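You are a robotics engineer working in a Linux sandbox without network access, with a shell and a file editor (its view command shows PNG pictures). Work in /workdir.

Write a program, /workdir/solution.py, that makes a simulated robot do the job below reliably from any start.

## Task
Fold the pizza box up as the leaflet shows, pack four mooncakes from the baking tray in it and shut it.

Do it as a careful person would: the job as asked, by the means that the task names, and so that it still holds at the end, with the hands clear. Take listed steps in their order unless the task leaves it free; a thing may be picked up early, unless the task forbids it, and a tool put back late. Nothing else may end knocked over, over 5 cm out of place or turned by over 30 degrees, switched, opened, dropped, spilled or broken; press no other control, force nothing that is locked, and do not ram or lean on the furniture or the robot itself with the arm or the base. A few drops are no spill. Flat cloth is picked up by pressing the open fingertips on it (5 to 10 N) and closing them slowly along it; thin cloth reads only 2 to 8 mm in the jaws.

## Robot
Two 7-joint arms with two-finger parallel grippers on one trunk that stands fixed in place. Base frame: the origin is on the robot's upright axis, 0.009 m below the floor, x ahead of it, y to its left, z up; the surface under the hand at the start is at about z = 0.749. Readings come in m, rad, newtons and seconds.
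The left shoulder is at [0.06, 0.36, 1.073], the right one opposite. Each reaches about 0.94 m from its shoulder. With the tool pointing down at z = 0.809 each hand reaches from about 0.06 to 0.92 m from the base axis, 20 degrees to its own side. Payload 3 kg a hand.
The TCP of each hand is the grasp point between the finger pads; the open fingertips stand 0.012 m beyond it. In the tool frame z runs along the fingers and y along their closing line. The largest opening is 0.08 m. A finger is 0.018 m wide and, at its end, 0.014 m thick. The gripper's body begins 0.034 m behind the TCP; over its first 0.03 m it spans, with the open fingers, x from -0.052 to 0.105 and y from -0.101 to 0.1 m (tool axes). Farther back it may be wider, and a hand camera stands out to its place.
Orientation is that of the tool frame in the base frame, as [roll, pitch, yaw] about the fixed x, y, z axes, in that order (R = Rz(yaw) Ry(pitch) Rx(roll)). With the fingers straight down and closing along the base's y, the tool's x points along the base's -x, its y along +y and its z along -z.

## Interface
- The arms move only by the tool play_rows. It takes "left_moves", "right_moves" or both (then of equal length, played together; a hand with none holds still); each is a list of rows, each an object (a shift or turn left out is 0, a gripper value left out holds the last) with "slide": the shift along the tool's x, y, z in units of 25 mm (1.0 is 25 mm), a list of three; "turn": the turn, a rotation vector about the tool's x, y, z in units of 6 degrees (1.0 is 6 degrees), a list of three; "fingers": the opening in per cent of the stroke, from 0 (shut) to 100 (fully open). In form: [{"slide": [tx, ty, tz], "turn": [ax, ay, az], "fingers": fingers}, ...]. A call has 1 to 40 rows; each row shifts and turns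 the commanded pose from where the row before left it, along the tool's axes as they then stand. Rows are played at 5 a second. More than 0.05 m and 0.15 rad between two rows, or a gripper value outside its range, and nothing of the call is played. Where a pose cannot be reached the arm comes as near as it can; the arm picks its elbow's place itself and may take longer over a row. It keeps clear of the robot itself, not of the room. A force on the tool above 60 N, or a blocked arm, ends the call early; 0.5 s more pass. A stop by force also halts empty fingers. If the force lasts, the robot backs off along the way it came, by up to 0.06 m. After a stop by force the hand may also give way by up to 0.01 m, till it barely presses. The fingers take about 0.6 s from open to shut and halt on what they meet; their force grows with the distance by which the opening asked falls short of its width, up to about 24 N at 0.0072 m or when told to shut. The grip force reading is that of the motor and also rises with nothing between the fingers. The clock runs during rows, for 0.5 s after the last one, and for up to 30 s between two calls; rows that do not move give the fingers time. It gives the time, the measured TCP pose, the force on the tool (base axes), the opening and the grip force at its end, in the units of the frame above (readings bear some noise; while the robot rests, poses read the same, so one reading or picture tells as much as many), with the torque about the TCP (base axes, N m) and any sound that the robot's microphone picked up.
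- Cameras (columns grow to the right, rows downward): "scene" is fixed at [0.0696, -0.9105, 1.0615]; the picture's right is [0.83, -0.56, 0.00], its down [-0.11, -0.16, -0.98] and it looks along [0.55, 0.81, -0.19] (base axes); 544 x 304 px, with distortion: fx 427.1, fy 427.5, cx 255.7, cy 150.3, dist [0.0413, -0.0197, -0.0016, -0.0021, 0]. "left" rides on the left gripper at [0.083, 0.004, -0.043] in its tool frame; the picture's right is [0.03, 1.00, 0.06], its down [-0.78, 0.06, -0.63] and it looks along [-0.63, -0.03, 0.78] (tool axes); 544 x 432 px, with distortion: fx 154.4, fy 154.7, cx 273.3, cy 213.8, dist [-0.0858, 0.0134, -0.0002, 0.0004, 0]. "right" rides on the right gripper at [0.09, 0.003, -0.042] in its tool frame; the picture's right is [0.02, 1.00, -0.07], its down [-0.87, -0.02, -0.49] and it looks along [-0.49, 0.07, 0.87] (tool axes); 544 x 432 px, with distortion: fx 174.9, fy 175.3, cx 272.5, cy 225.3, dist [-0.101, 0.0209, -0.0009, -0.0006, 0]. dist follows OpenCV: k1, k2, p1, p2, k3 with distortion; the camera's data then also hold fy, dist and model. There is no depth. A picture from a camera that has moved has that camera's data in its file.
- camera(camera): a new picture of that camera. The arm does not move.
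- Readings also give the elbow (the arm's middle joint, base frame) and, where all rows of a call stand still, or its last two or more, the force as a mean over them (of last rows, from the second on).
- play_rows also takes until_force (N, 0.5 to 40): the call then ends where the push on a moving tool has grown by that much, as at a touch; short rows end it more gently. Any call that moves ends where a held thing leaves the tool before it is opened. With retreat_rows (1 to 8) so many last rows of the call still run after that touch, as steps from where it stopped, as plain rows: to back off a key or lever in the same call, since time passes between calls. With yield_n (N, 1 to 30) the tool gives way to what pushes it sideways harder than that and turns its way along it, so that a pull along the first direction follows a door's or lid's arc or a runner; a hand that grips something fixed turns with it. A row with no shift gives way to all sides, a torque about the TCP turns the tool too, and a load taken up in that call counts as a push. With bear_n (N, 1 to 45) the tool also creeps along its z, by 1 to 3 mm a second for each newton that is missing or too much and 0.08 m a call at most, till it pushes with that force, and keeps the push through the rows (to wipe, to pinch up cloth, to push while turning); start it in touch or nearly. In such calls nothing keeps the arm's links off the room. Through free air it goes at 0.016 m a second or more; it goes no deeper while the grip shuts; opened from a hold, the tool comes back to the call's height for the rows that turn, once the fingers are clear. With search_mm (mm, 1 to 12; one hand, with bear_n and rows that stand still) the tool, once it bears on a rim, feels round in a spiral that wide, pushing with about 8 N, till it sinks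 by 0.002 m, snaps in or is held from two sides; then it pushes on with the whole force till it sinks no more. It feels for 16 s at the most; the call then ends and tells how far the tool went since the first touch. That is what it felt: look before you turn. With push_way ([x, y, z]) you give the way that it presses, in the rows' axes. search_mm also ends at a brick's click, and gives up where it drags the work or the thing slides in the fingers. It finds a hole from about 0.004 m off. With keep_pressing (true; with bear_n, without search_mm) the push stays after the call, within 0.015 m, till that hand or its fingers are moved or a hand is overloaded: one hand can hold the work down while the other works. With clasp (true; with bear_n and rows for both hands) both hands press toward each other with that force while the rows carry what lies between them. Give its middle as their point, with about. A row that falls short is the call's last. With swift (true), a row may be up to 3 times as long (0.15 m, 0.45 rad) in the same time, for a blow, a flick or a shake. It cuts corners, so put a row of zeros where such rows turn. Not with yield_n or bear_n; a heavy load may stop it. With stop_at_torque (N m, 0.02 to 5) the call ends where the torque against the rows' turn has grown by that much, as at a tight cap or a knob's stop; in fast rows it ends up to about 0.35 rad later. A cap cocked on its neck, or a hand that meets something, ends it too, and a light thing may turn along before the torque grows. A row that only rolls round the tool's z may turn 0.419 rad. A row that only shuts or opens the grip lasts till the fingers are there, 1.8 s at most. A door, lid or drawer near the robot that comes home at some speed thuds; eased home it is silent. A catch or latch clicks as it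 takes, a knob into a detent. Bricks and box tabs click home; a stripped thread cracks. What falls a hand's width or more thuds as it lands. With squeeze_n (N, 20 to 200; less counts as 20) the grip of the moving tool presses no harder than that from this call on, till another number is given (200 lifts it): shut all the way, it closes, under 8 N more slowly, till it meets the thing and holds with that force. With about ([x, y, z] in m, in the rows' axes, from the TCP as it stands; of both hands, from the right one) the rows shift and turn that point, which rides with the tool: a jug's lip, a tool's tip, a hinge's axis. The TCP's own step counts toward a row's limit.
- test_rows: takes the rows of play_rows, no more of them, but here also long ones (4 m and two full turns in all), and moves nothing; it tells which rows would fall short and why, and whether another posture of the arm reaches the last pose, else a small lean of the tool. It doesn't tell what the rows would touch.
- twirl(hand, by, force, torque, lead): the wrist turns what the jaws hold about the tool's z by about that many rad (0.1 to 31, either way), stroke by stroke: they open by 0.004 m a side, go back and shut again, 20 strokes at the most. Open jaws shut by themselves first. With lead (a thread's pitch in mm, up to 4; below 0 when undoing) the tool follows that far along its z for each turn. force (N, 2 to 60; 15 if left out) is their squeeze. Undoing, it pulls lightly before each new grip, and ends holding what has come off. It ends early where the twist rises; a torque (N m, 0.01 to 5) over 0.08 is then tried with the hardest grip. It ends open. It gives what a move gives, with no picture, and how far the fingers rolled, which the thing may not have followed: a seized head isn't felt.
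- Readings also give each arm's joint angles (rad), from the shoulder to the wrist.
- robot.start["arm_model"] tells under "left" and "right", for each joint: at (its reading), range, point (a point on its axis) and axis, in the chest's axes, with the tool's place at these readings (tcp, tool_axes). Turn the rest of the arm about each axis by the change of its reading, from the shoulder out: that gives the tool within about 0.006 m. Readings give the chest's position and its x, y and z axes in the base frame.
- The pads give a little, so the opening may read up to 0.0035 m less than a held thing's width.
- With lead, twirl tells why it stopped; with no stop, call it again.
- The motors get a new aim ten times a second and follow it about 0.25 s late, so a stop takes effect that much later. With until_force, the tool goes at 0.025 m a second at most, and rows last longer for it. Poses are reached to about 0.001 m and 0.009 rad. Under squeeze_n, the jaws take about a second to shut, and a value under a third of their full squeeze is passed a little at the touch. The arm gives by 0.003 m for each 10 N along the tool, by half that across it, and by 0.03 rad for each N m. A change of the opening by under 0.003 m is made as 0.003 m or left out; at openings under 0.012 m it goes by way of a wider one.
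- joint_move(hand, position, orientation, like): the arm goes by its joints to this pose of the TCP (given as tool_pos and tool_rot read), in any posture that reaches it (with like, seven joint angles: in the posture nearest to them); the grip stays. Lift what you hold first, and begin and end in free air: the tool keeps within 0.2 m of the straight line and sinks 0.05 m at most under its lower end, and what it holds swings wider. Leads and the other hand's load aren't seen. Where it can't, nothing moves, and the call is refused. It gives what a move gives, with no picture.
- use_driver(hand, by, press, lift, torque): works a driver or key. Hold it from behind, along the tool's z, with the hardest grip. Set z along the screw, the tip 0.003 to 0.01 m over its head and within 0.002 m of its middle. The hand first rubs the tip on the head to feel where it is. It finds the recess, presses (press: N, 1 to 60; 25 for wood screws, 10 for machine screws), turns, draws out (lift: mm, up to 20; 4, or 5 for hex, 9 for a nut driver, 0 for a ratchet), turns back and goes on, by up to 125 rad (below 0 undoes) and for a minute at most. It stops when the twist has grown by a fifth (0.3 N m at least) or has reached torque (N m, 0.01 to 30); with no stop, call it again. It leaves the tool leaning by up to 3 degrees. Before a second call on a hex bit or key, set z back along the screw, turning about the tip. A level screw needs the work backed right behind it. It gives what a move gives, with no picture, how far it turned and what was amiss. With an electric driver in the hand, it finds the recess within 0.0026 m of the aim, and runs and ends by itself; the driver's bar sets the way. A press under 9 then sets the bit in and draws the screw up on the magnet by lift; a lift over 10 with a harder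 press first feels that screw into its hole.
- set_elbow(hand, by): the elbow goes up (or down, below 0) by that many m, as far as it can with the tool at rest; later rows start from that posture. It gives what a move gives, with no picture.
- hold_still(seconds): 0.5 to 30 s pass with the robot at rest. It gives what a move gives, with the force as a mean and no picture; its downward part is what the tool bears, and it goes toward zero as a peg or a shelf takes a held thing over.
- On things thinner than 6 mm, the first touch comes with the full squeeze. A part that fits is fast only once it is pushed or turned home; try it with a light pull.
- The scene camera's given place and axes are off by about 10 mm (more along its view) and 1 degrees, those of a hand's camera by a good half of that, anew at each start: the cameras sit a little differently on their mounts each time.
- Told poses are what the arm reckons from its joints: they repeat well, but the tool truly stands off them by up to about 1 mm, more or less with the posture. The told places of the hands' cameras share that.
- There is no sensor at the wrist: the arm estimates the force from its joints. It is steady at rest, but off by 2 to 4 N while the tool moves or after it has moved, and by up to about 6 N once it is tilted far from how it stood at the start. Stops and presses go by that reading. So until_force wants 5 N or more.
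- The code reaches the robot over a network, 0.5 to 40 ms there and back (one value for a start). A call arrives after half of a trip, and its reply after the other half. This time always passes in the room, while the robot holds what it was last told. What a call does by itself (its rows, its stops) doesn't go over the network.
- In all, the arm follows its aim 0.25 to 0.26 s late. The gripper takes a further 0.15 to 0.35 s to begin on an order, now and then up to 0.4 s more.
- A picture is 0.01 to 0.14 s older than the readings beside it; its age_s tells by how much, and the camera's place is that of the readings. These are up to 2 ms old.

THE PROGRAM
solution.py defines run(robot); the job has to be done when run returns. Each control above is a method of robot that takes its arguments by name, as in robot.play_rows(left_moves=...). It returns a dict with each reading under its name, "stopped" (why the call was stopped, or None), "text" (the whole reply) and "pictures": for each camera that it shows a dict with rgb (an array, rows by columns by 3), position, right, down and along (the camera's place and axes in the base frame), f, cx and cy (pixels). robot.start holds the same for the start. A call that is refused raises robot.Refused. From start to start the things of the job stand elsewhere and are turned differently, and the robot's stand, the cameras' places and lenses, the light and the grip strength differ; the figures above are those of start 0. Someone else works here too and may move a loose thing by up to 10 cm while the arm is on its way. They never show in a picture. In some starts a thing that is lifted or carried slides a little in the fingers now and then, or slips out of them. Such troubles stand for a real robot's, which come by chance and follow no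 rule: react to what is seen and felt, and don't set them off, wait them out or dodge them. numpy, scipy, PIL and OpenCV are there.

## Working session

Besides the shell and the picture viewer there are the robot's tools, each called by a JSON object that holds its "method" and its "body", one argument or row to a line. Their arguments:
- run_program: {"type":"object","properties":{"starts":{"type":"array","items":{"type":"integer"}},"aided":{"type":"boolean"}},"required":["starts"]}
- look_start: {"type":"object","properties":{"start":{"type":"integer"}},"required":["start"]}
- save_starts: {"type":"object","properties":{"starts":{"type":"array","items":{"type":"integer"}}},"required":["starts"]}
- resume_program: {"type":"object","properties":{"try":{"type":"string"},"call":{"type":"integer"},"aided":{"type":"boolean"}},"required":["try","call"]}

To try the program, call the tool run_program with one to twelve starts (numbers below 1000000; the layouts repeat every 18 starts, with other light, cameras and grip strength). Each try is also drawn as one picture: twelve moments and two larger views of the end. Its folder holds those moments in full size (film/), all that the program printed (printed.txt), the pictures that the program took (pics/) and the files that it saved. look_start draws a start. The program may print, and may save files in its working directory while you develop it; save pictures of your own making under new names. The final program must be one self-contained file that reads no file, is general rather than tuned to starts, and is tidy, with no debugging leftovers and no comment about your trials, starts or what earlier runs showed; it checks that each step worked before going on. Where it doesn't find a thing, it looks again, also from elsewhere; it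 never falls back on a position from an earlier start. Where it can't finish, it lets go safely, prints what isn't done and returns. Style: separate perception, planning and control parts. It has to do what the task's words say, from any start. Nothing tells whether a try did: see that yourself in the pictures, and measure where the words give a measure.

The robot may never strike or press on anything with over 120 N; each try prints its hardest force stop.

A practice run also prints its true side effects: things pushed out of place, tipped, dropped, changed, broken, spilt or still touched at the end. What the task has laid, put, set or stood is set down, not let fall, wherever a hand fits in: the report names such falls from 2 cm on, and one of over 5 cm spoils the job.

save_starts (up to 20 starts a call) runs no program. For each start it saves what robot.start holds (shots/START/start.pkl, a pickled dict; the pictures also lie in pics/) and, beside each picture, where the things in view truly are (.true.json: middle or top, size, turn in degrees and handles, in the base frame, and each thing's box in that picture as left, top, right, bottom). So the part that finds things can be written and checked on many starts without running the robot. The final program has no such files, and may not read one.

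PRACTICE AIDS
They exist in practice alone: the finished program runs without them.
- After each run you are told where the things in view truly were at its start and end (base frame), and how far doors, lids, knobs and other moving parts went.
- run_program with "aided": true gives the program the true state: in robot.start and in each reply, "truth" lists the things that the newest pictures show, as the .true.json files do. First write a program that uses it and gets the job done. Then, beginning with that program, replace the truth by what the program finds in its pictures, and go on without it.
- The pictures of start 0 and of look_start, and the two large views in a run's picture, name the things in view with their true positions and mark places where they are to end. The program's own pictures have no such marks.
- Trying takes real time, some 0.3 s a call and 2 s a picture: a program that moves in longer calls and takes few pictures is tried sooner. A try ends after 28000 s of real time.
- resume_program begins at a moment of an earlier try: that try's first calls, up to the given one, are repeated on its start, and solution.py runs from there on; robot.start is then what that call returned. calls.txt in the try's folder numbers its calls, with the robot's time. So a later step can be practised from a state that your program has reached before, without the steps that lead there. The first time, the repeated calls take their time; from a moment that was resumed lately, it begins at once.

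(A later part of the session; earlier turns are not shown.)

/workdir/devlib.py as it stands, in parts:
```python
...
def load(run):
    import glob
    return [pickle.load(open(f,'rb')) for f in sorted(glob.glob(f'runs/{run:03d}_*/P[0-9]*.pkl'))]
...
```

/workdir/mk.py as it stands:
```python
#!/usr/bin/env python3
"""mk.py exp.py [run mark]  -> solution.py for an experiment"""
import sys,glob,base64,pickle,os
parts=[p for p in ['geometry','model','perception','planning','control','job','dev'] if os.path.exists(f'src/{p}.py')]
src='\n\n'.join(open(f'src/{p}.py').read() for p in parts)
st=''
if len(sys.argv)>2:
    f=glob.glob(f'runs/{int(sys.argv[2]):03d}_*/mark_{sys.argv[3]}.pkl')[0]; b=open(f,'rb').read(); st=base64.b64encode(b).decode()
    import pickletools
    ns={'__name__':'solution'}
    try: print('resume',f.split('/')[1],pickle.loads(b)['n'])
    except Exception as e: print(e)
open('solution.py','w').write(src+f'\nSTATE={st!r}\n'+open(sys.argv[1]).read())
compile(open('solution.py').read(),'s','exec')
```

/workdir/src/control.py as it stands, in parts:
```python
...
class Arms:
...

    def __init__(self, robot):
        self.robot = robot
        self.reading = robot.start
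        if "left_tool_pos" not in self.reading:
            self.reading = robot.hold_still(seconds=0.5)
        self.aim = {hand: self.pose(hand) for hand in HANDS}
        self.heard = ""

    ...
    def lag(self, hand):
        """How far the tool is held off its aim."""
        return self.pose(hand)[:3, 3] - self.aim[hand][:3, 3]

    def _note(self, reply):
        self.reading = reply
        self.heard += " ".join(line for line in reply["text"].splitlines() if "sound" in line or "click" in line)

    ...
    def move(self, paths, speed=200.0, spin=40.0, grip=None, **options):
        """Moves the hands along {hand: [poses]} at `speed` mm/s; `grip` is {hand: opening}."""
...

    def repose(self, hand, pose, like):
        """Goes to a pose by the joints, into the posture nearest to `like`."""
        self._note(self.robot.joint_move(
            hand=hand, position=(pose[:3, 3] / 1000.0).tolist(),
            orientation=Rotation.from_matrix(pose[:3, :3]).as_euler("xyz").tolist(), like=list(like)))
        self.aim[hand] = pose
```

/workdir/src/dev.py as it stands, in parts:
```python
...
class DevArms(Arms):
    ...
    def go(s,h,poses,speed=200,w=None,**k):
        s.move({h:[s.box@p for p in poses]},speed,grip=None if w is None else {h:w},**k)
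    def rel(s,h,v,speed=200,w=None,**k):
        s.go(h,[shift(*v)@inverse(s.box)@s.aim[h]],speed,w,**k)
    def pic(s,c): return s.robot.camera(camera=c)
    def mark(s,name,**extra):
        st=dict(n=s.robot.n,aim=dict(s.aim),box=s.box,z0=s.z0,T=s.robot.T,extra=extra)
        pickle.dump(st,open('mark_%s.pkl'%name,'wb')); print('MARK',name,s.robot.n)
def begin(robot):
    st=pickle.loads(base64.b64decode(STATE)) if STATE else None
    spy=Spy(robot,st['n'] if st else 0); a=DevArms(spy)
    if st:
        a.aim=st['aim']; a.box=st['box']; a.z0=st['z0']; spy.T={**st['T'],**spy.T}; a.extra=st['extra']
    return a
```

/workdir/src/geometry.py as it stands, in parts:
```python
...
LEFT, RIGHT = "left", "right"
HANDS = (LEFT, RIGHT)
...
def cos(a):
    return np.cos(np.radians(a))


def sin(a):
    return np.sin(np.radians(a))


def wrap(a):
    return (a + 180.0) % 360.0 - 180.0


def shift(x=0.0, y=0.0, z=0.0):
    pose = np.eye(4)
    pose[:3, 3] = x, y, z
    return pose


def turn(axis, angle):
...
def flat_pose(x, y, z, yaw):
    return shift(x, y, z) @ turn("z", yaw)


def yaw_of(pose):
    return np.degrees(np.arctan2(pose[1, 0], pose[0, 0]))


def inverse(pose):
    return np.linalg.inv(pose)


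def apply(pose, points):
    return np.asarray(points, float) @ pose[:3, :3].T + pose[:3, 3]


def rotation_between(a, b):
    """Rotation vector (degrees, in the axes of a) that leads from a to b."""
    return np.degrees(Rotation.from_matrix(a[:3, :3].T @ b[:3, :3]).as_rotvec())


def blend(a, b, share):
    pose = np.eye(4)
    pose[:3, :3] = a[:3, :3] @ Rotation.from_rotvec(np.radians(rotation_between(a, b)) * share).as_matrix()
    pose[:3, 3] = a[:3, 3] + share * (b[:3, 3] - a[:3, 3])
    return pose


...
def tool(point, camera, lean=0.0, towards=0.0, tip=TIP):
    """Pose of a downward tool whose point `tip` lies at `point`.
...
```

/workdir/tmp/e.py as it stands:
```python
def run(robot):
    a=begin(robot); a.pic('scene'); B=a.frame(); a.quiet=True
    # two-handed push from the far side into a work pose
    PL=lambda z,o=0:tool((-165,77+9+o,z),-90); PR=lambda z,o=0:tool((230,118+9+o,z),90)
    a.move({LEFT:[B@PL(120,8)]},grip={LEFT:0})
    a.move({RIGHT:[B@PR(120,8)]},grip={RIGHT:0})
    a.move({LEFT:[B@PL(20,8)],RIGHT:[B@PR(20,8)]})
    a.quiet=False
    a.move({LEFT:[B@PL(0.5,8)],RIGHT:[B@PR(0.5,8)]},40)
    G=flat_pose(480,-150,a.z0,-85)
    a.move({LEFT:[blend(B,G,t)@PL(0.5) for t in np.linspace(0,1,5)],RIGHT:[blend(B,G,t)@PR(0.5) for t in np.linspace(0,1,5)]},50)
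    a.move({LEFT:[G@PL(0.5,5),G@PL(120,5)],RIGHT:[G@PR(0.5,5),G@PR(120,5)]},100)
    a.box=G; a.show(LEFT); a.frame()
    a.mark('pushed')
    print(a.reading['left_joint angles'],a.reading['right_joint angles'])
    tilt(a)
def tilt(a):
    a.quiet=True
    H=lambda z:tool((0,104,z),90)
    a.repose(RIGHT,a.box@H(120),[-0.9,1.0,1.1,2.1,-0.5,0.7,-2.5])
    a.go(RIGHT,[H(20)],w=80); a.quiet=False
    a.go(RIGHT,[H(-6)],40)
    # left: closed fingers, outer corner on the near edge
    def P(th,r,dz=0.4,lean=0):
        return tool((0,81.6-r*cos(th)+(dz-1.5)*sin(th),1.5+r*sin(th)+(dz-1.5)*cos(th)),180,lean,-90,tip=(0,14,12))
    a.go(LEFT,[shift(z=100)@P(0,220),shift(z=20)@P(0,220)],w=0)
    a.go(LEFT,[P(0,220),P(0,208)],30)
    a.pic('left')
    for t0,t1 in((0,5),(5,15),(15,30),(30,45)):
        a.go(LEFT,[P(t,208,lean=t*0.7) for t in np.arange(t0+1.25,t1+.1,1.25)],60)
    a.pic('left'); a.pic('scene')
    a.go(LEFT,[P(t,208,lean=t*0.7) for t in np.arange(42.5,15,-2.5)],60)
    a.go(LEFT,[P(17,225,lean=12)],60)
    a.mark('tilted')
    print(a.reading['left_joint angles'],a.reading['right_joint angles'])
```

```bash
cd /workdir && python3 -c "
import pickle
s=pickle.load(open('shots/0/start.pkl','rb'))
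print([k for k in s if k not in('text',)])
for h in('left','right'):
    m=s['arm_model'][h]
    for k,v in m.items():
        if isinstance(v,list) and isinstance(v[0],dict):
            for j in v: print(j)
        else: print(k,v)
"; ls tmp | head -50
```

```text
['stopped', 'time', 'left_tool_pos', 'left_tool_rot', 'left_ft_force', 'left_ft_torque', 'left_gripper_width', 'left_finger_force', 'left_joint angles', 'left_elbow', 'right_tool_pos', 'right_tool_rot', 'right_ft_force', 'right_ft_torque', 'right_gripper_width', 'right_finger_force', 'right_joint angles', 'right_elbow', 'chest position', 'chest axes', 'pictures', 'arm_model']
at [0.12985, -0.0555, 0.04643, 2.12581, 0.00279, 1.07093, 0.17471]
range [[-2.86234, 2.86234], [-1.72788, 1.72788], [-2.86234, 2.86234], [0.10472, 3.03687], [-2.86234, 2.86234], [-0.57596, 3.12414], [-3.64774, 2.07694]]
point [[0.06, 0.36, 0.0], [0.06, 0.36, 0.0], [0.0426, 0.3623, 0.3155], [0.1237, 0.3478, 0.3201], [0.4945, 0.282, 0.2085], [0.4945, 0.282, 0.2085], [0.5812, 0.2667, 0.1016]]
axis [[0.0, 0.0, -1.0], [0.1295, 0.9916, 0.0], [0.0549, -0.0072, -0.9985], [0.1754, 0.9845, 0.0026], [-0.8644, 0.1527, 0.4791], [0.174, 0.9847, 0.0001], [-0.0002, 0.0, 1.0]]
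slides [False, False, False, False, False, False, False]
tcp [0.5812, 0.2667, 0.0016]
tool_axes [[-1.0, 0.0003, -0.0002], [0.0003, 1.0, 0.0], [0.0002, 0.0, -1.0]]
at [0.22497, 0.22707, 0.07365, 1.91375, -0.02025, 1.00164, 0.30892]
range [[-2.86234, 2.86234], [-1.72788, 1.72788], [-2.86234, 2.86234], [0.10472, 3.03687], [-2.86234, 2.86234], [-0.57596, 3.12414], [-3.64774, 2.07694]]
point [[0.06, -0.36, 0.0], [0.06, -0.36, 0.0], [0.1294, -0.3441, 0.3079], [0.2061, -0.3203, 0.2894], [0.5573, -0.2106, 0.1518], [0.5573, -0.2106, 0.1518], [0.6411, -0.184, 0.0448]]
axis [[0.0, 0.0, 1.0], [-0.2231, 0.9748, 0.0], [0.2195, 0.0502, 0.9743], [-0.2924, 0.9562, 0.0166], [0.8028, 0.2548, -0.5391], [-0.3028, 0.953, -0.0005], [-0.0001, -0.0005, -1.0]]
slides [False, False, False, False, False, False, False]
tcp [0.6411, -0.184, -0.0552]
tool_axes [[-1.0, 0.0012, 0.0001], [0.0012, 1.0, -0.0005], [-0.0001, -0.0005, -1.0]]
a.png
b.png
e.py
r0.png
scenes.png
```

```bash
cd /workdir && cat > src/planning.py <<'EOF'
# ---------------------------------------------------------------------------
# Planning
# ---------------------------------------------------------------------------

class Kinematics:
    """One arm's joints, from the model that the robot tells."""

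    def __init__(self, start, hand):
        model = start["arm_model"][hand]
        chest = shift(*np.multiply(start["chest position"], 1000.0))
        chest[:3, :3] = np.transpose(start["chest axes"])
        self.side = 1.0 if hand == LEFT else -1.0
        self.home = np.array(model["at"])
        self.limits = np.array(model["range"])
        self.points = apply(chest, np.multiply(model["point"], 1000.0))
        self.axes = np.array(model["axis"]) @ chest[:3, :3].T
        self.tool = chest @ shift(*np.multiply(model["tcp"], 1000.0))
        self.tool[:3, :3] = chest[:3, :3] @ np.transpose(model["tool_axes"])

    def forward(self, joints):
        """Tool pose, and a point on and the direction of each joint's axis."""
        turns = Rotation.from_rotvec(self.axes * (joints - self.home)[:, None]).as_matrix()
        pose, points, axes = np.eye(4), [], []
        for point, axis, rotation in zip(self.points, self.axes, turns):
            points.append(apply(pose, point))
            axes.append(pose[:3, :3] @ axis)
            step = shift(*(point - rotation @ point))
            step[:3, :3] = rotation
            pose = pose @ step
        return pose @ self.tool, np.array(points), np.array(axes)

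    def swivel(self, points):
        """Angle by which the elbow is swung outward about the line from shoulder to wrist."""
        line = points[4] - points[0]
        line /= np.linalg.norm(line)
        outward = np.cross((0.0, 0.0, 1.0), line)
        elbow = points[3] - points[0]
        return np.degrees(np.arctan2(self.side * elbow @ outward, elbow @ np.cross(line, outward)))

    def solve(self, pose, swivel, seed=None):
        """Joint angles for a tool pose and an elbow swivel, or None."""
        if seed is None:
            reach = pose[:3, 3] - 207.0 * pose[:3, 2] - self.points[0]
            bearing = np.degrees(np.arctan2(reach[1], reach[0]))
            roll = wrap(self.side * (yaw_of(pose) - bearing) - 135.0) - 45.0
            seed = np.radians([-self.side * bearing - swivel, 10.0 + 0.7 * swivel, swivel, 115.0,
                               -0.5 * swivel, 50.0, roll])
        joints = np.array(seed, float)
        for _ in range(40):
            now, points, axes = self.forward(joints)
            miss = np.r_[(pose[:3, 3] - now[:3, 3]) / 300.0,
                         now[:3, :3] @ np.radians(rotation_between(now, pose))]
            jacobian = np.r_[np.cross(axes, now[:3, 3] - points).T / 300.0, axes.T]
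            swing = np.radians(swivel - self.swivel(points))
            if np.abs(miss).max() < 1e-4 and abs(swing) < 0.01:
                joints[6] = (joints[6] - self.limits[6].mean() + np.pi) % (2 * np.pi) + self.limits[6].mean() - np.pi
                return joints
            side = self.side * np.cross(points[3] - points[0], points[4] - points[0])
            side *= np.linalg.norm(points[4] - points[0]) / (side @ side)
            row = np.r_[np.cross(axes[:3], points[3] - points[:3]) @ side, np.zeros(4)]
            system = np.r_[jacobian, [row]]
            step = np.linalg.solve(system.T @ system + 1e-4 * np.eye(7), system.T @ np.r_[miss, swing])
            joints += step * min(1.0, 0.5 / np.abs(step).max())
        return None

    def margin(self, joints):
        """Least distance of a joint from its ends."""
        return np.degrees(min((joints - self.limits[:, 0]).min(), (self.limits[:, 1] - joints).min()))
EOF
python3 - <<'EOF'
import pickle,time
exec(open('src/geometry.py').read()); exec(open('src/planning.py').read())
np.set_printoptions(precision=2,suppress=True)
s=pickle.load(open('shots/0/start.pkl','rb'))
G=flat_pose(480,-150,749,-85)
for h in HANDS:
    K=Kinematics(s,h)
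    for cam in (0,90,180,270):
        for sw in (0,30,60):
            t=time.time(); q=K.solve(G@tool((0,0,0),cam),sw); print(h,cam,sw,q,None if q is None else round(K.margin(q)),round(time.time()-t,3))
EOF
```

```text
left 0 0 [ 0.88  0.8  -0.    1.73 -0.    0.61 -3.74] -5 0.002
left 0 30 [ 0.31  0.96  0.65  1.68 -0.78  0.78 -3.3 ] 20 0.002
left 0 60 [ 0.01  1.29  1.09  1.64 -1.29  1.09 -3.12] 25 0.002
left 90 0 [ 0.88  0.8  -0.    1.73 -0.    0.61 -2.17] 53 0.001
left 90 30 [ 0.31  0.96  0.65  1.68 -0.78  0.78 -1.73] 44 0.001
left 90 60 [ 0.01  1.29  1.09  1.64 -1.29  1.09 -1.55] 25 0.002
left 180 0 [ 0.88  0.8  -0.    1.73 -0.    0.61 -0.6 ] 53 0.001
left 180 30 [ 0.31  0.96  0.65  1.68 -0.78  0.78 -0.16] 44 0.001
left 180 60 [ 0.01  1.29  1.09  1.64 -1.29  1.09  0.02] 25 0.002
left 270 0 [ 0.88  0.8  -0.    1.73 -0.    0.61  0.97] 53 0.001
left 270 30 [ 0.31  0.96  0.65  1.68 -0.78  0.78  1.42] 38 0.002
left 270 60 [ 0.01  1.29  1.09  1.64 -1.29  1.09  1.6 ] 25 0.002
right 0 0 [ 0.46  0.45  0.    2.46 -0.    0.24 -1.19] 33 0.001
right 0 30 [-0.52  0.72  0.83  2.35 -1.14  0.56 -0.41] 39 0.002
right 0 60 [-0.85  1.15  1.16  2.32 -1.51  1.   -0.29] 33 0.001
right 90 0 [ 0.46  0.45  0.    2.46 -0.    0.24 -2.76] 33 0.001
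right 90 30 [-0.52  0.72  0.83  2.35 -1.14  0.56 -1.98] 39 0.002
right 90 60 [-0.85  1.15  1.16  2.32 -1.51  1.   -1.86] 33 0.001
right 180 0 [ 0.46  0.45  0.    2.46 -0.    0.24  1.95] 7 0.001
right 180 30 [-0.52  0.72  0.83  2.35 -1.14  0.56 -3.55] 6 0.002
right 180 60 [-0.85  1.15  1.16  2.33 -1.51  1.   -3.43] 12 0.001
right 270 0 [ 0.46  0.45  0.    2.46 -0.    0.24  0.38] 33 0.001
right 270 30 [-0.52  0.72  0.83  2.35 -1.14  0.56  1.16] 39 0.002
right 270 60 [-0.85  1.15  1.16  2.33 -1.51  1.    1.28] 33 0.001
```

```bash
cd /workdir && python3 - <<'EOF'
s=open('src/control.py').read()
s=s.replace('''    def __init__(self, robot):
        self.robot = robot
''','''    def __init__(self, robot, kinematics):
        self.robot = robot
        self.kinematics = kinematics
''')
s=s.replace('''    def repose(self, hand, pose, like):
        """Goes to a pose by the joints, into the posture nearest to `like`."""
''','''    def joints(self, hand):
        return np.array(self.reading[hand + "_joint angles"], float)

    def repose(self, hand, pose, swivel):
        """Goes to a pose by the joints, with the elbow swung out by `swivel`."""
        like = self.kinematics[hand].solve(pose, swivel)
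''').replace("like=list(like)","like=like.tolist()")
open('src/control.py','w').write(s)
s=open('src/dev.py').read()
s=s.replace("a=DevArms(spy)","start=st['start'] if st else {k:v for k,v in robot.start.items() if k in('arm_model','chest position','chest axes')}; a=DevArms(spy,{h:Kinematics(start,h) for h in HANDS}); a.start=start")
s=s.replace("extra=extra)","extra=extra,start=s.start)")
s=s.replace("    def pic(s,c)","""    def jump(s,h,pose,sw=30):
        s.repose(h,s.box@pose,sw); s.post(h)
    def post(s,h):
        K=s.kinematics[h]; print(s.robot.n,h[0],'posture',np.round(s.joints(h),2).tolist(),'sw %.0f'%K.swivel(K.forward(s.joints(h))[1]),'lag',s.lag(h))
    def pic(s,c)""")
open('src/dev.py','w').write(s)
s=open('tmp/e.py').read()
s=s.replace("118+9+o,z),90)","118+9+o,z),-90)").replace("a.repose(RIGHT,a.box@H(120),[-0.9,1.0,1.1,2.1,-0.5,0.7,-2.5])","a.jump(RIGHT,H(120),50)")
open('tmp/e.py','w').write(s)
EOF
./mk.py tmp/e.py
```

```text
(no output)
```

{"method": "run_program", "body": {
  "starts": [0],
  "aided": true
}}

```text
start 0: the program crashed; ended at 12 s after 8 calls; force stops 0; side effects: none; picture: runs/020_start0/film.png
truly, at the start (base frame, m): pizza box middle [0.562, -0.139, 0.75], turned -159.0 degrees; mooncake middle [0.57, 0.201, 0.764], turned 138.0 degrees; pizza box inside top [0.562, -0.141, 0.752], turned -159.0 degrees; mooncake middle [0.432, 0.214, 0.764], turned 69.0 degrees; mooncake middle [0.504, 0.127, 0.764], turned -104.0 degrees; mooncake middle [0.471, 0.26, 0.764], turned -56.0 degrees; pizza box left back ear middle [0.699, -0.205, 0.75], turned to 0.0 degrees (shut 90.0, open 0.0); pizza box back wall middle [0.601, -0.243, 0.75], turned to -0.0 degrees (shut 90.0, open 0.0); pizza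 box left side middle [0.661, -0.102, 0.75], turned to 0.0 degrees (shut 90.0, open 0.0); box leaflet middle [0.809, -0.042, 0.882], turned -80.0 degrees; pizza box left lid wing middle [0.729, -0.311, 0.75], turned to 0.0 degrees (shut 90.0, open 0.0); pizza box lid middle [0.638, -0.342, 0.75], turned to 0.0 degrees (shut 90.0, open 0.0); pizza box right back ear middle [0.502, -0.279, 0.75], turned to 0.0 degrees (shut 90.0, open 0.0); pizza box right side middle [0.463, -0.176, 0.75], turned to 0.0 degrees (shut 90.0, open 0.0); pizza box left front ear middle [0.621, 0.003, 0.75], turned to -0.0 degrees (shut 90.0, open 0.0); pizza box front wall middle [0.523, -0.035, 0.75], turned to -0.0 degrees (shut 90.0, open 0.0)
truly, at the end (base frame, m): pizza box middle [0.48, -0.155, 0.75], turned -175.0 degrees; mooncake middle [0.57, 0.201, 0.764], turned 138.0 degrees; pizza box inside top [0.481, -0.157, 0.752], turned -175.0 degrees; mooncake middle [0.432, 0.214, 0.764], turned 69.0 degrees; mooncake middle [0.504, 0.127, 0.764], turned -104.0 degrees; mooncake middle [0.471, 0.26, 0.764], turned -56.0 degrees; pizza box left lid wing middle [0.596, -0.365, 0.75], turned to -0.0 degrees (shut 90.0, open 0.0); pizza box left front ear middle [0.575, -0.033, 0.75], turned to 0.0 degrees (shut 90.0, open 0.0); pizza box inner wall middle [0.465, 0.009, 0.75], turned to 0.0 degrees (shut 90.0, open 0.0); pizza box wall top middle [0.468, -0.018, 0.75], turned to -0.0 degrees (shut 90.0, open 0.0); pizza box front wall middle [0.47, -0.045, 0.75], turned to -0.0 degrees (shut 90.0, open 0.0); pizza box left back ear middle [0.596, -0.255, 0.75], turned to 0.0 degrees (shut 90.0, open 0.0); pizza box lid middle [0.501, -0.37, 0.75], turned to -0.0 degrees (shut 90.0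, open 0.0); pizza box lid flap middle [0.51, -0.471, 0.75], turned to 0.0 degrees (shut 90.0, open 0.0); pizza box left side middle [0.586, -0.145, 0.75], turned to 0.0 degrees (shut 90.0, open 0.0); pizza box back wall middle [0.491, -0.265, 0.75], turned to 0.0 degrees (shut 90.0, open 0.0)
truly, parts that move: pizza box left back ear turns from 90 (shut) to 0 (open) degrees: 0 at the start, 0 to 0 on the way, 0 at the end; pizza box back wall turns from 90 (shut) to 0 (open) degrees: -0 at the start, -0 to -0 on the way, 0 at the end; pizza box left side turns from 90 (shut) to 0 (open) degrees: 0 at the start, 0 to 0 on the way, 0 at the end; pizza box left lid wing turns from 90 (shut) to 0 (open) degrees: 0 at the start, 0 to 0 on the way, -0 at the end; pizza box lid turns from 90 (shut) to 0 (open) degrees: 0 at the start, 0 to 0 on the way, -0 at the end; pizza box right back ear turns from 90 (shut) to 0 (open) degrees: 0 at the start, 0 to 0 on the way, 0 at the end; pizza box right side turns from 90 (shut) to 0 (open) degrees: 0 at the start, 0 to 0 on the way, 0 at the end; pizza box left front ear turns from 90 (shut) to 0 (open) degrees: -0 at the start, -0 to -0 on the way, 0 at the end
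5 l -165,94,0 e -0.4,0.2,-0.1 F -1,1,2 w0 #0,0,1 y0 t0 
5 r 230,134,1 e 0.3,-0.7,0.5 F -1,-1,-1 w0 #0,0,1 y0 t0 
6 l -154,48,1 e -0.2,-0.4,0.0 F -1,1,0 w0 #-14,-81,1 y-16 t0 
6 r 238,-22,1 e 1.1,-0.2,0.5 F 0,1,-1 w0 #-14,-81,1 y-16 t0 
7 l -153,53,120 e -0.8,-0.1,-0.1 F -0,-1,-1 w0 #-14,-82,1 y-16 t0 
7 r 239,-17,120 e 0.4,0.0,-0.3 F -0,-0,-0 w0 #-14,-82,1 y-16 t0 
7 l -166,91,120 e -0.7,-0.3,-0.1 F -0,-1,-1 w0 #5,-0,1 y0 t0 
MARK pushed 7
[0.393, 0.421, 0.209, 2.033, -0.136, 0.702, 0.775] [-0.009, 0.346, -0.005, 2.142, 0.005, 0.658, -0.108]
Traceback (most recent call last):
  File "solution.py", line 330, in run
    tilt(a)
    ~~~~^^^
  File "solution.py", line 334, in tilt
    a.jump(RIGHT,H(120),50)
    ~~~~~~^^^^^^^^^^^^^^^^^
  File "solution.py", line 300, in jump
    s.repose(h,s.box@pose,sw); s.post(h)
    ~~~~~~~~^^^^^^^^^^^^^^^^^
  File "solution.py", line 239, in repose
    self._note(self.robot.joint_move(
               ~~~~~~~~~~~~~~~~~~~~~^
  File "solution.py", line 259, in g
    s.n+=1; r=f(**kw); s._u(r)
              ~^^^^^^
Refused: it found no way there; nothing moved
```

```bash
cd /workdir && python3 - <<'EOF'
s=open('src/control.py').read()
i=s.index('    def repose')
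s=s[:i]+'''    def swivel(self, hand):
        arm = self.kinematics[hand]
        return arm.swivel(arm.forward(self.joints(hand))[1])

    def way_to(self, hand, pose):
        """A straight path on which the wrist rolls the way round that its range allows."""
        arm, start = self.kinematics[hand], self.aim[hand]
        roll = wrap(yaw_of(inverse(start) @ pose))
        joints = arm.solve(pose, self.swivel(hand))
        if joints is not None:
            roll += 360.0 * round((-arm.side * np.degrees(joints[6] - self.joints(hand)[6]) - roll) / 360.0)
        return [blend(start, pose @ turn("z", -roll), share) @ turn("z", share * roll)
                for share in (1 / 3, 2 / 3, 1.0)]

    def swing_elbow(self, hand, swivel):
        """Swings the elbow out to `swivel`; the tool ends where it is."""
        pose = self.aim[hand]
        like = self.kinematics[hand].solve(pose, swivel, self.joints(hand))
        self._note(self.robot.joint_move(
            hand=hand, position=(pose[:3, 3] / 1000.0).tolist(),
            orientation=Rotation.from_matrix(pose[:3, :3]).as_euler("xyz").tolist(), like=like.tolist()))
'''
open('src/control.py','w').write(s)
s=open('src/dev.py').read()
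s=s.replace("""    def jump(s,h,pose,sw=30):
        s.repose(h,s.box@pose,sw); s.post(h)
""","""    def jump(s,h,pose,sw=None,w=None):
        q=s.quiet; s.quiet=True
        s.move({h:s.way_to(h,s.box@pose)},grip=None if w is None else {h:w}); s.quiet=q
        if sw is not None: s.swing_elbow(h,sw); s.post(h)
""")
open('src/dev.py','w').write(s)
s=open('tmp/e.py').read()
s="def run(robot):\n    a=begin(robot)\n    a.swing_elbow(RIGHT,30); a.post(RIGHT)\n    tilt(a)\n"+s[s.index('def tilt'):]
open('tmp/e2.py','w').write(s)
EOF
./mk.py tmp/e2.py 20 pushed
```

```text
resume 020_start0 7
```

{"method": "resume_program", "body": {
  "try": "020_start0",
  "call": 7,
  "aided": true
}}

```text
start 0: the program crashed; ended at 26 s after 6 calls; force stops 0; side effects: cake box left side is still touched; picture: runs/021_start0/film.png
truly, at the start (base frame, m): pizza box middle [0.562, -0.139, 0.75], turned -159.0 degrees; mooncake middle [0.57, 0.201, 0.764], turned 138.0 degrees; pizza box inside top [0.562, -0.141, 0.752], turned -159.0 degrees; mooncake middle [0.432, 0.214, 0.764], turned 69.0 degrees; mooncake middle [0.504, 0.127, 0.764], turned -104.0 degrees; mooncake middle [0.471, 0.26, 0.764], turned -56.0 degrees; pizza box left back ear middle [0.699, -0.205, 0.75], turned to 0.0 degrees (shut 90.0, open 0.0); pizza box back wall middle [0.601, -0.243, 0.75], turned to -0.0 degrees (shut 90.0, open 0.0); pizza box left side middle [0.661, -0.102, 0.75], turned to 0.0 degrees (shut 90.0, open 0.0); box leaflet middle [0.809, -0.042, 0.882], turned -80.0 degrees; pizza box left lid wing middle [0.729, -0.311, 0.75], turned to 0.0 degrees (shut 90.0, open 0.0); pizza box lid middle [0.638, -0.342, 0.75], turned to 0.0 degrees (shut 90.0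, open 0.0); pizza box right back ear middle [0.502, -0.279, 0.75], turned to 0.0 degrees (shut 90.0, open 0.0); pizza box right side middle [0.463, -0.176, 0.75], turned to 0.0 degrees (shut 90.0, open 0.0); pizza box left front ear middle [0.621, 0.003, 0.75], turned to -0.0 degrees (shut 90.0, open 0.0); pizza box front wall middle [0.523, -0.035, 0.75], turned to -0.0 degrees (shut 90.0, open 0.0)
truly, at the end (base frame, m): pizza box middle [0.481, -0.155, 0.75], turned -175.0 degrees; mooncake middle [0.57, 0.201, 0.764], turned 138.0 degrees; pizza box inside top [0.481, -0.157, 0.752], turned -175.0 degrees; mooncake middle [0.432, 0.214, 0.764], turned 69.0 degrees; mooncake middle [0.504, 0.127, 0.764], turned -104.0 degrees; mooncake middle [0.471, 0.26, 0.764], turned -56.0 degrees; pizza box left side middle [0.586, -0.145, 0.75], turned to -0.0 degrees (shut 90.0, open 0.0); pizza box left front ear middle [0.575, -0.033, 0.75], turned to 0.0 degrees (shut 90.0, open 0.0); pizza box left back ear middle [0.596, -0.255, 0.75], turned to 0.0 degrees (shut 90.0, open 0.0); pizza box right side middle [0.375, -0.165, 0.75], turned to -0.0 degrees (shut 90.0, open 0.0); pizza box right front ear middle [0.365, -0.053, 0.75], turned to 0.0 degrees (shut 90.0, open 0.0); pizza box front wall middle [0.47, -0.045, 0.75], turned to 0.0 degrees (shut 90.0, open 0.0); pizza box back wall middle [0.491, -0.265, 0.75], turned to 0.0 degrees (shut 90.0, open 0.0); pizza box wall top middle [0.468, -0.018, 0.75], turned to -0.0 degrees (shut 90.0, open 0.0); pizza box right back ear middle [0.386, -0.275, 0.75], turned to 0.0 degrees (shut 90.0, open 0.0); pizza box inner wall middle [0.465, 0.009, 0.75], turned to 0.0 degrees (shut 90.0, open 0.0)
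truly, parts that move: pizza box left back ear turns from 90 (shut) to 0 (open) degrees: 0 at the start, 0 to 0 on the way, 0 at the end; pizza box back wall turns from 90 (shut) to 0 (open) degrees: -0 at the start, -0 to -0 on the way, 0 at the end; pizza box left side turns from 90 (shut) to 0 (open) degrees: 0 at the start, 0 to 0 on the way, -0 at the end; pizza box left lid wing turns from 90 (shut) to 0 (open) degrees: 0 at the start, 0 to 0 on the way, -0 at the end; pizza box lid turns from 90 (shut) to 0 (open) degrees: 0 at the start, 0 to 0 on the way, -0 at the end; pizza box right back ear turns from 90 (shut) to 0 (open) degrees: 0 at the start, 0 to 0 on the way, 0 at the end; pizza box right side turns from 90 (shut) to 0 (open) degrees: 0 at the start, 0 to 0 on the way, -0 at the end; pizza box left front ear turns from 90 (shut) to 0 (open) degrees: -0 at the start, -0 to -0 on the way, 0 at the end
8 r posture [-0.96, 0.6, 0.98, 2.1, -0.7, 0.81, 0.36] sw 28 lag [-0.3 -0.4 -0.2]
10 r posture [-0.78, 0.92, 1.25, 2.05, -1.0, 1.05, -2.19] sw 49 lag [ 6.2 -6.5 -0.3]
12 r -1,104,3 e -1.0,-0.2,8.5 F 1,-6,21 w80 #0,1,1 y0 t0 
13 l -26,-115,104 e 0.0,0.0,0.0 F -1,0,-1 w0 #0,1,1 y0 t0  left hand out of reach, approached as far as the arm can: row 11 (row 11: the arm would meet the other arm; short by 0.022 m and 0.122 rad)
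Traceback (most recent call last):
  File "solution.py", line 334, in run
    tilt(a)
    ~~~~^^^
  File "solution.py", line 344, in tilt
    a.go(LEFT,[shift(z=100)@P(0,220),shift(z=20)@P(0,220)],w=0)
    ~~~~^^^^^^^^^^^^^^^^^^^^^^^^^^^^^^^^^^^^^^^^^^^^^^^^^^^^^^^
  File "solution.py", line 310, in go
    s.move({h:[s.box@p for p in poses]},speed,grip=None if w is None else {h:w},**k)
    ~~~~~~^^^^^^^^^^^^^^^^^^^^^^^^^^^^^^^^^^^^^^^^^^^^^^^^^^^^^^^^^^^^^^^^^^^^^^^^^^
  File "solution.py", line 300, in move
    try: Arms.move(s,paths,*a,**k)
         ~~~~~~~~~^^^^^^^^^^^^^^^^
  File "solution.py", line 227, in move
    raise Failed("a move ended early: %s" % (self.reading["stopped"] or "out of reach"))
<run_path>.Failed: a move ended early: out of reach
```

View /workdir/runs/021_start0/film.png

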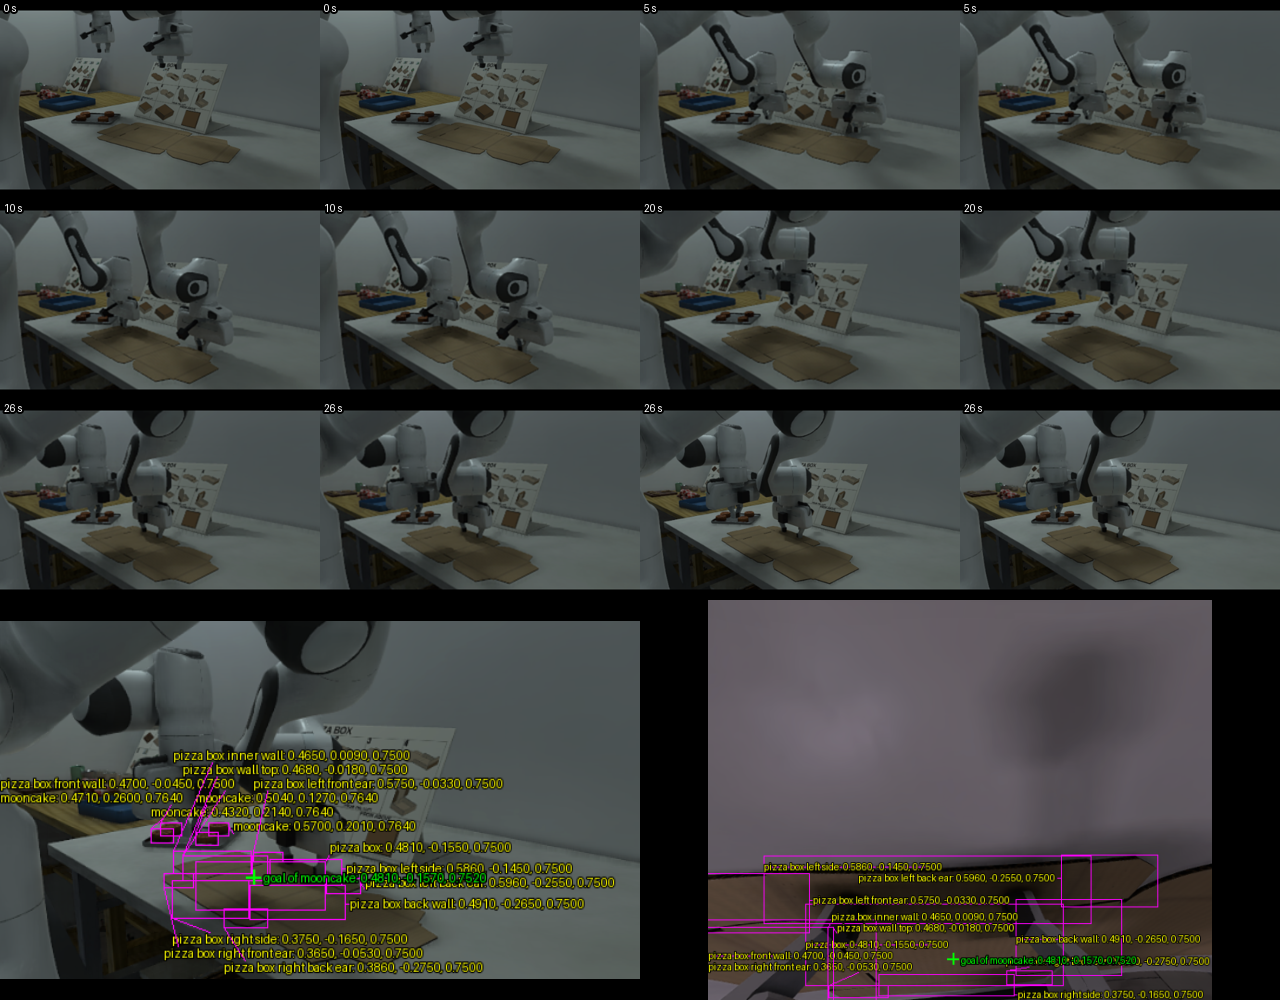

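```bash
cd /workdir && cat runs/021_start0/calls.txt | cut -c1-300; ls runs/021_start0
```

```text
1 0.0 s camera
2 2.2 s play_rows
3 3.9 s play_rows
4 5.2 s play_rows
5 6.3 s play_rows
6 10.2 s play_rows
7 12.1 s play_rows
8 14.5 s joint_move
9 19.8 s play_rows
10 20.7 s joint_move
11 21.8 s play_rows
12 23.1 s play_rows
13 25.9 s play_rows
calls.txt
film
film.png
printed.txt
solution.py
```

```bash
cd /workdir && python3 - <<'EOF'
s=open('src/planning.py').read()
s+='''
    def spheres(self, joints):
        """Middles and radii of balls that fill the arm and its hand."""
        pose, points, axes = self.forward(joints)
        shoulder, upper, elbow, wrist = points[[0, 2, 3, 4]]
        along, inward = -self.side * axes[4], -self.side * axes[5]
        balls = [(shoulder + share * (upper - shoulder), 60.0) for share in (0.4, 0.6, 0.8)]
        balls += [(elbow + offset * axes[3], 56.0) for offset in (-58.0, 0.0, 58.0)]
        balls += [(wrist - back * along + offset * inward, radius) for back, offset, radius in FOREARM]
        balls += [(apply(pose, place), radius) for *place, radius in HAND]
        return np.array([middle for middle, _ in balls]), np.array([radius for _, radius in balls])
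'''
s=s.replace('''class Kinematics:''','''FOREARM = ((290, 0, 57), (230, 0, 55), (180, 50, 42), (140, 78, 30), (110, 84, 30), (80, 88, 32),
           (50, 92, 34), (0, 80, 52), (0, 35, 52), (0, 0, 50))
HAND = ([(0, 0, -245, 48), (0, 0, -210, 48), (0, 0, -175, 48), (0, 0, -135, 46), (60, 0, -125, 28),
         (-35, 0, -60, 22), (-35, 0, -85, 22), (55, 0, -65, 15), (88, 0, -50, 20)]
        + [(0, y, z, radius) for y in (-78, -39, 0, 39, 78) for z, radius in ((-57, 24), (-90, 27))])


class Kinematics:''')
open('src/planning.py','w').write(s)
EOF
cat > kin.py <<'EOF'
import pickle
exec(open('/workdir/src/geometry.py').read())
import os
if os.path.exists('/workdir/src/model.py'): exec(open('/workdir/src/model.py').read())
exec(open('/workdir/src/planning.py').read())
np.set_printoptions(precision=2,suppress=True,linewidth=200)
_s=pickle.load(open('/workdir/shots/0/start.pkl','rb'))
K={h:Kinematics(_s,h) for h in HANDS}
def gap(ql,qr):
    a,ra=K[LEFT].spheres(ql); b,rb=K[RIGHT].spheres(qr)
    d=np.linalg.norm(a[:,None]-b,axis=2)-ra[:,None]-rb
    return round(d.min()),tuple(int(i) for i in np.unravel_index(d.argmin(),d.shape))
def pair(pl,sl,pr,sr):
    ql=K[LEFT].solve(pl,sl); qr=K[RIGHT].solve(pr,sr)
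    if ql is None or qr is None: return None
    return gap(ql,qr)[0],round(K[LEFT].margin(ql)),round(K[RIGHT].margin(qr))
EOF
python3 - <<'EOF'
from kin import *
G=flat_pose(480,-155,749,-85)
for sr in (0,15,30,50,70): print(sr,pair(G@tool((-26,-115,104),190),0,G@tool((0,104,3),90),sr))
for yaw in (-75,-90,-105,-120):
  for y0 in (-50,-280):
    G=flat_pose(480,y0,749,yaw)
    for sr in (30,50,70):
        print(yaw,y0,sr,[pair(G@tool((0,81.6-208*cos(t)-14,208*sin(t)),180,0.7*t,-90),0,G@tool((0,104,3),90),sr) for t in (0,20,45)])
EOF
```

```text
0 (-39, 54, 46)
15 (-35, 54, 54)
30 (-12, 54, 52)
50 (4, 54, 38)
70 (9, 54, 21)
-75 -50 30 [(17, 45, 48), (-8, 42, 48), (-32, 44, 48)]
-75 -50 50 [(28, 45, 35), (-1, 42, 35), (-23, 44, 35)]
-75 -50 70 [(35, 45, 20), (3, 42, 20), (-19, 44, 20)]
-75 -280 30 [(9, 41, 50), (-6, 49, 50), (-43, 54, 50)]
-75 -280 50 [(4, 41, 39), (-9, 49, 39), (-39, 54, 39)]
-75 -280 70 [(4, 41, 22), (-9, 49, 22), (-34, 54, 22)]
-90 -50 30 [(37, 38, 49), (6, 34, 49), (-15, 37, 49)]
-90 -50 50 [(49, 38, 36), (19, 34, 36), (0, 37, 36)]
-90 -50 70 [(54, 38, 20), (25, 34, 20), (6, 37, 20)]
-90 -280 30 [(18, 48, 49), (-8, 57, 49), (-32, 62, 49)]
-90 -280 50 [(26, 48, 39), (-2, 57, 39), (-25, 62, 39)]
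-90 -280 70 [(31, 48, 22), (0, 57, 22), (-22, 62, 22)]
-105 -50 30 [(59, 33, 50), (31, 29, 50), (12, 32, 50)]
-105 -50 50 [(74, 33, 36), (47, 29, 36), (29, 32, 36)]
-105 -50 70 [(80, 33, 21), (52, 29, 21), (35, 32, 21)]
-105 -280 30 [(36, 52, 48), (4, 62, 48), (-17, 64, 48)]
-105 -280 50 [(46, 52, 40), (16, 62, 40), (-4, 64, 40)]
-105 -280 70 [(49, 52, 23), (19, 62, 23), (0, 64, 23)]
-120 -50 30 [(82, 30, 52), (61, 24, 52), (43, 32, 52)]
-120 -50 50 [(82, 30, 38), (77, 24, 38), (59, 32, 38)]
-120 -50 70 [(82, 30, 21), (83, 24, 21), (64, 32, 21)]
-120 -280 30 [(55, 55, 46), (27, 56, 46), (8, 52, 46)]
-120 -280 50 [(68, 55, 40), (40, 56, 40), (22, 52, 40)]
-120 -280 70 [(72, 55, 23), (44, 56, 23), (26, 52, 23)]
```

```bash
cd /workdir && python3 - <<'EOF'
from kin import *
for yaw in (-85,-100):
  for x0,y0 in ((440,-50),(440,-280),(580,-50),(580,-280)):
    G=flat_pose(x0,y0,749,yaw)
    for sr in (40,):
        print(yaw,x0,y0,sr,[pair(G@tool((-10,81.6-208*cos(t),208*sin(t)),180,min(2*t,35),-140,tip=(0,14,12)),10,G@tool((10,104,3),90,8,90),sr) for t in (0,5,20,45)])
EOF
cat > tmp/e2.py <<'EOF'
def run(robot):
    a=begin(robot)
    a.swing_elbow(RIGHT,40); a.post(RIGHT)
    a.quiet=True
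    H=lambda z:tool((10,108,z),90,8,90,tip=(8,0,12))
    def P(th,r,dz=0.4):
        return tool((-10,81.6-r*cos(th)+(dz-1.5)*sin(th),1.5+r*sin(th)+(dz-1.5)*cos(th)),180,min(2*th,35),-140,tip=(0,14,12))
    a.jump(LEFT,shift(z=100)@P(0,220),w=0)
    a.go(LEFT,[shift(z=20)@P(0,220)])
    a.jump(RIGHT,shift(x=150)@H(100))
    a.go(RIGHT,[H(20)],w=80); a.quiet=False
    a.go(RIGHT,[H(-7)],40); a.post(RIGHT); a.post(LEFT)
    a.go(LEFT,[P(0,220),P(0,208)],30)
    a.pic('left')
    for t0,t1 in((0,5),(5,15),(15,30),(30,45)):
        a.go(LEFT,[P(t,208) for t in np.arange(t0+1.25,t1+.1,1.25)],60)
    a.pic('left'); a.pic('scene')
    a.go(LEFT,[P(t,208) for t in np.arange(42.5,15,-2.5)],60)
    a.go(LEFT,[P(17,225)],60)
    a.mark('tilted')
EOF
./mk.py tmp/e2.py 20 pushed
```

```text
-85 440 -50 40 [(70, 36, 44), (80, 35, 44), (82, 23, 44), (26, 34, 44)]
-85 440 -280 40 [(51, 49, 48), (68, 53, 48), (64, 52, 48), (0, 51, 48)]
-85 580 -50 40 [(41, 52, 33), (67, 47, 33), (62, 26, 33), (-4, 34, 33)]
-85 580 -280 40 [(28, 38, 40), (61, 44, 40), (55, 46, 40), (-16, 47, 40)]
-100 440 -50 40 [(88, 32, 45), (97, 30, 45), (103, -5, 45), (53, 12, 45)]
-100 440 -280 40 [(66, 53, 46), (76, 55, 46), (77, 40, 46), (19, 39, 46)]
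-100 580 -50 40 [(67, 47, 35), (77, 41, 35), (78, 9, 35), (20, 32, 35)]
-100 580 -280 40 [(47, 44, 40), (67, 49, 40), (63, 34, 40), (-2, 38, 40)]
resume 020_start0 7
```

{"method": "resume_program", "body": {
  "try": "020_start0",
  "call": 7,
  "aided": true
}}

```text
start 0: the program ran to its end; ended at 42 s after 16 calls; force stops 0; side effects: cake box left side is still touched; picture: runs/022_start0/film.png
truly, at the start (base frame, m): pizza box middle [0.562, -0.139, 0.75], turned -159.0 degrees; mooncake middle [0.57, 0.201, 0.764], turned 138.0 degrees; pizza box inside top [0.562, -0.141, 0.752], turned -159.0 degrees; mooncake middle [0.432, 0.214, 0.764], turned 69.0 degrees; mooncake middle [0.504, 0.127, 0.764], turned -104.0 degrees; mooncake middle [0.471, 0.26, 0.764], turned -56.0 degrees; pizza box left back ear middle [0.699, -0.205, 0.75], turned to 0.0 degrees (shut 90.0, open 0.0); pizza box back wall middle [0.601, -0.243, 0.75], turned to -0.0 degrees (shut 90.0, open 0.0); pizza box left side middle [0.661, -0.102, 0.75], turned to 0.0 degrees (shut 90.0, open 0.0); box leaflet middle [0.809, -0.042, 0.882], turned -80.0 degrees; pizza box left lid wing middle [0.729, -0.311, 0.75], turned to 0.0 degrees (shut 90.0, open 0.0); pizza box lid middle [0.638, -0.342, 0.75], turned to 0.0 degrees (shut 90.0, open 0.0); pizza box right back ear middle [0.502, -0.279, 0.75], turned to 0.0 degrees (shut 90.0, open 0.0); pizza box right side middle [0.463, -0.176, 0.75], turned to 0.0 degrees (shut 90.0, open 0.0); pizza box left front ear middle [0.621, 0.003, 0.75], turned to -0.0 degrees (shut 90.0, open 0.0); pizza box front wall middle [0.523, -0.035, 0.75], turned to -0.0 degrees (shut 90.0, open 0.0)
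truly, at the end (base frame, m): pizza box middle [0.481, -0.154, 0.75], turned -175.0 degrees; mooncake middle [0.57, 0.201, 0.764], turned 138.0 degrees; pizza box inside top [0.481, -0.156, 0.752], turned -175.0 degrees; mooncake middle [0.504, 0.127, 0.764], turned -104.0 degrees; pizza box left side middle [0.587, -0.145, 0.75], turned to -0.0 degrees (shut 90.0, open 0.0); pizza box right side middle [0.376, -0.164, 0.751], turned to 0.8 degrees (shut 90.0, open 0.0); pizza box left back ear middle [0.596, -0.255, 0.751], turned to 0.4 degrees (shut 90.0, open 0.0); pizza box left front ear middle [0.576, -0.033, 0.75], turned to 0.0 degrees (shut 90.0, open 0.0); pizza box right front ear middle [0.366, -0.052, 0.751], turned to -0.1 degrees (shut 90.0, open 0.0); pizza box back wall middle [0.491, -0.265, 0.75], turned to 0.0 degrees (shut 90.0, open 0.0); pizza box right back ear middle [0.386, -0.274, 0.751], turned to -0.1 degrees (shut 90.0, open 0.0); pizza box front wall middle [0.471, -0.044, 0.751], turned to 0.4 degrees (shut 90.0, open 0.0); pizza box wall top middle [0.469, -0.017, 0.751], turned to -0.0 degrees (shut 90.0, open 0.0); pizza box inner wall middle [0.466, 0.01, 0.751], turned to 0.0 degrees (shut 90.0, open 0.0); pizza box left lid wing middle [0.596, -0.364, 0.751], turned to 0.8 degrees (shut 90.0, open 0.0); pizza box lid middle [0.501, -0.37, 0.75], turned to -0.0 degrees (shut 90.0, open 0.0)
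truly, parts that move: pizza box left back ear turns from 90 (shut) to 0 (open) degrees: 0 at the start, 0 to 0.4 on the way, 0.4 at the end; pizza box back wall turns from 90 (shut) to 0 (open) degrees: -0 at the start, -0 to 1.5 on the way, 0 at the end; pizza box left side turns from 90 (shut) to 0 (open) degrees: 0 at the start, 0 to 4.4 on the way, -0 at the end; pizza box left lid wing turns from 90 (shut) to 0 (open) degrees: 0 at the start, 0 to 0.8 on the way, 0.8 at the end; pizza box lid turns from 90 (shut) to 0 (open) degrees: 0 at the start, 0 to 0 on the way, -0 at the end; pizza box right back ear turns from 90 (shut) to 0 (open) degrees: 0 at the start, -0.1 to 0 on the way, -0.1 at the end; pizza box right side turns from 90 (shut) to 0 (open) degrees: 0 at the start, 0 to 0.9 on the way, 0.8 at the end; pizza box left front ear turns from 90 (shut) to 0 (open) degrees: -0 at the start, -0 to -0 on the way, 0 at the end
8 r posture [-1.1, 0.77, 1.16, 2.08, -0.92, 0.94, 0.49] sw 40 lag [-0.2  0.   0.3]
13 r 10,100,4 e 0.3,-0.3,9.4 F 4,-8,22 w80 #0,-0,1 y0 t0 
13 r posture [-0.74, 1.31, 1.2, 1.94, -1.32, 1.21, -2.15] sw 66 lag [-0.3 -0.3  9.4]
13 l posture [0.63, 0.65, 0.44, 2.05, -0.52, 0.55, -0.04] sw 15 lag [-0.2 -0.2  0.3]
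14 l -9,-142,1 e 0.6,-1.8,0.5 F -0,-4,1 w0 #0,1,1 y0 t0 
16 l -10,-141,17 e -0.3,-1.2,0.5 F 0,-3,-2 w0 #-1,1,8 y0 t4 LS4
17 l -9,-133,51 e 0.5,-0.6,0.7 F 2,-1,1 w0 #-1,1,1 y0 t0 
18 l -9,-113,99 e 0.0,-1.3,-0.0 F 2,-2,-2 w0 #-1,1,1 y0 t0 
19 l -9,-80,143 e -0.1,-1.0,0.0 F 3,-0,0 w0 #-1,1,1 y0 t0 
22 l -8,-131,59 e 0.8,-0.7,0.7 F 1,1,2 w0 #-1,1,1 y0 t0 
23 l -9,-147,62 e 0.1,-0.1,0.4 F 2,1,0 w0 #-1,1,1 y0 t0 
MARK tilted 23
```

```bash
cd /workdir && cat > tmp/e2.py <<'EOF'
def run(robot):
    a=begin(robot)
    a.quiet=True
    def P(th,r,dz=0.0):
        return tool((-10,81.6-r*cos(th)+(dz-1.5)*sin(th),1.5+r*sin(th)+(dz-1.5)*cos(th)),180,min(1.2*th,50),-90,tip=(0,14,12))
    a.go(LEFT,[shift(z=20)@P(0,220)])
    a.rel(RIGHT,(0,0,-3),40)
    a.quiet=False
    a.go(LEFT,[P(0,220),P(0,205)],30)
    a.pic('left')
    for t0,t1 in((0,5),(5,10),(10,15),(15,25),(25,35),(35,45)):
        a.go(LEFT,[P(t,205) for t in np.arange(t0+1.25,t1+.1,1.25)],60)
    a.pic('left'); a.pic('scene')
    a.go(LEFT,[P(t,205) for t in np.arange(42.5,15,-2.5)],60)
    a.go(LEFT,[P(17,225)],60)
    a.mark('tilted')
EOF
./mk.py tmp/e2.py 22 tilted
```

```text
resume 022_start0 23
```

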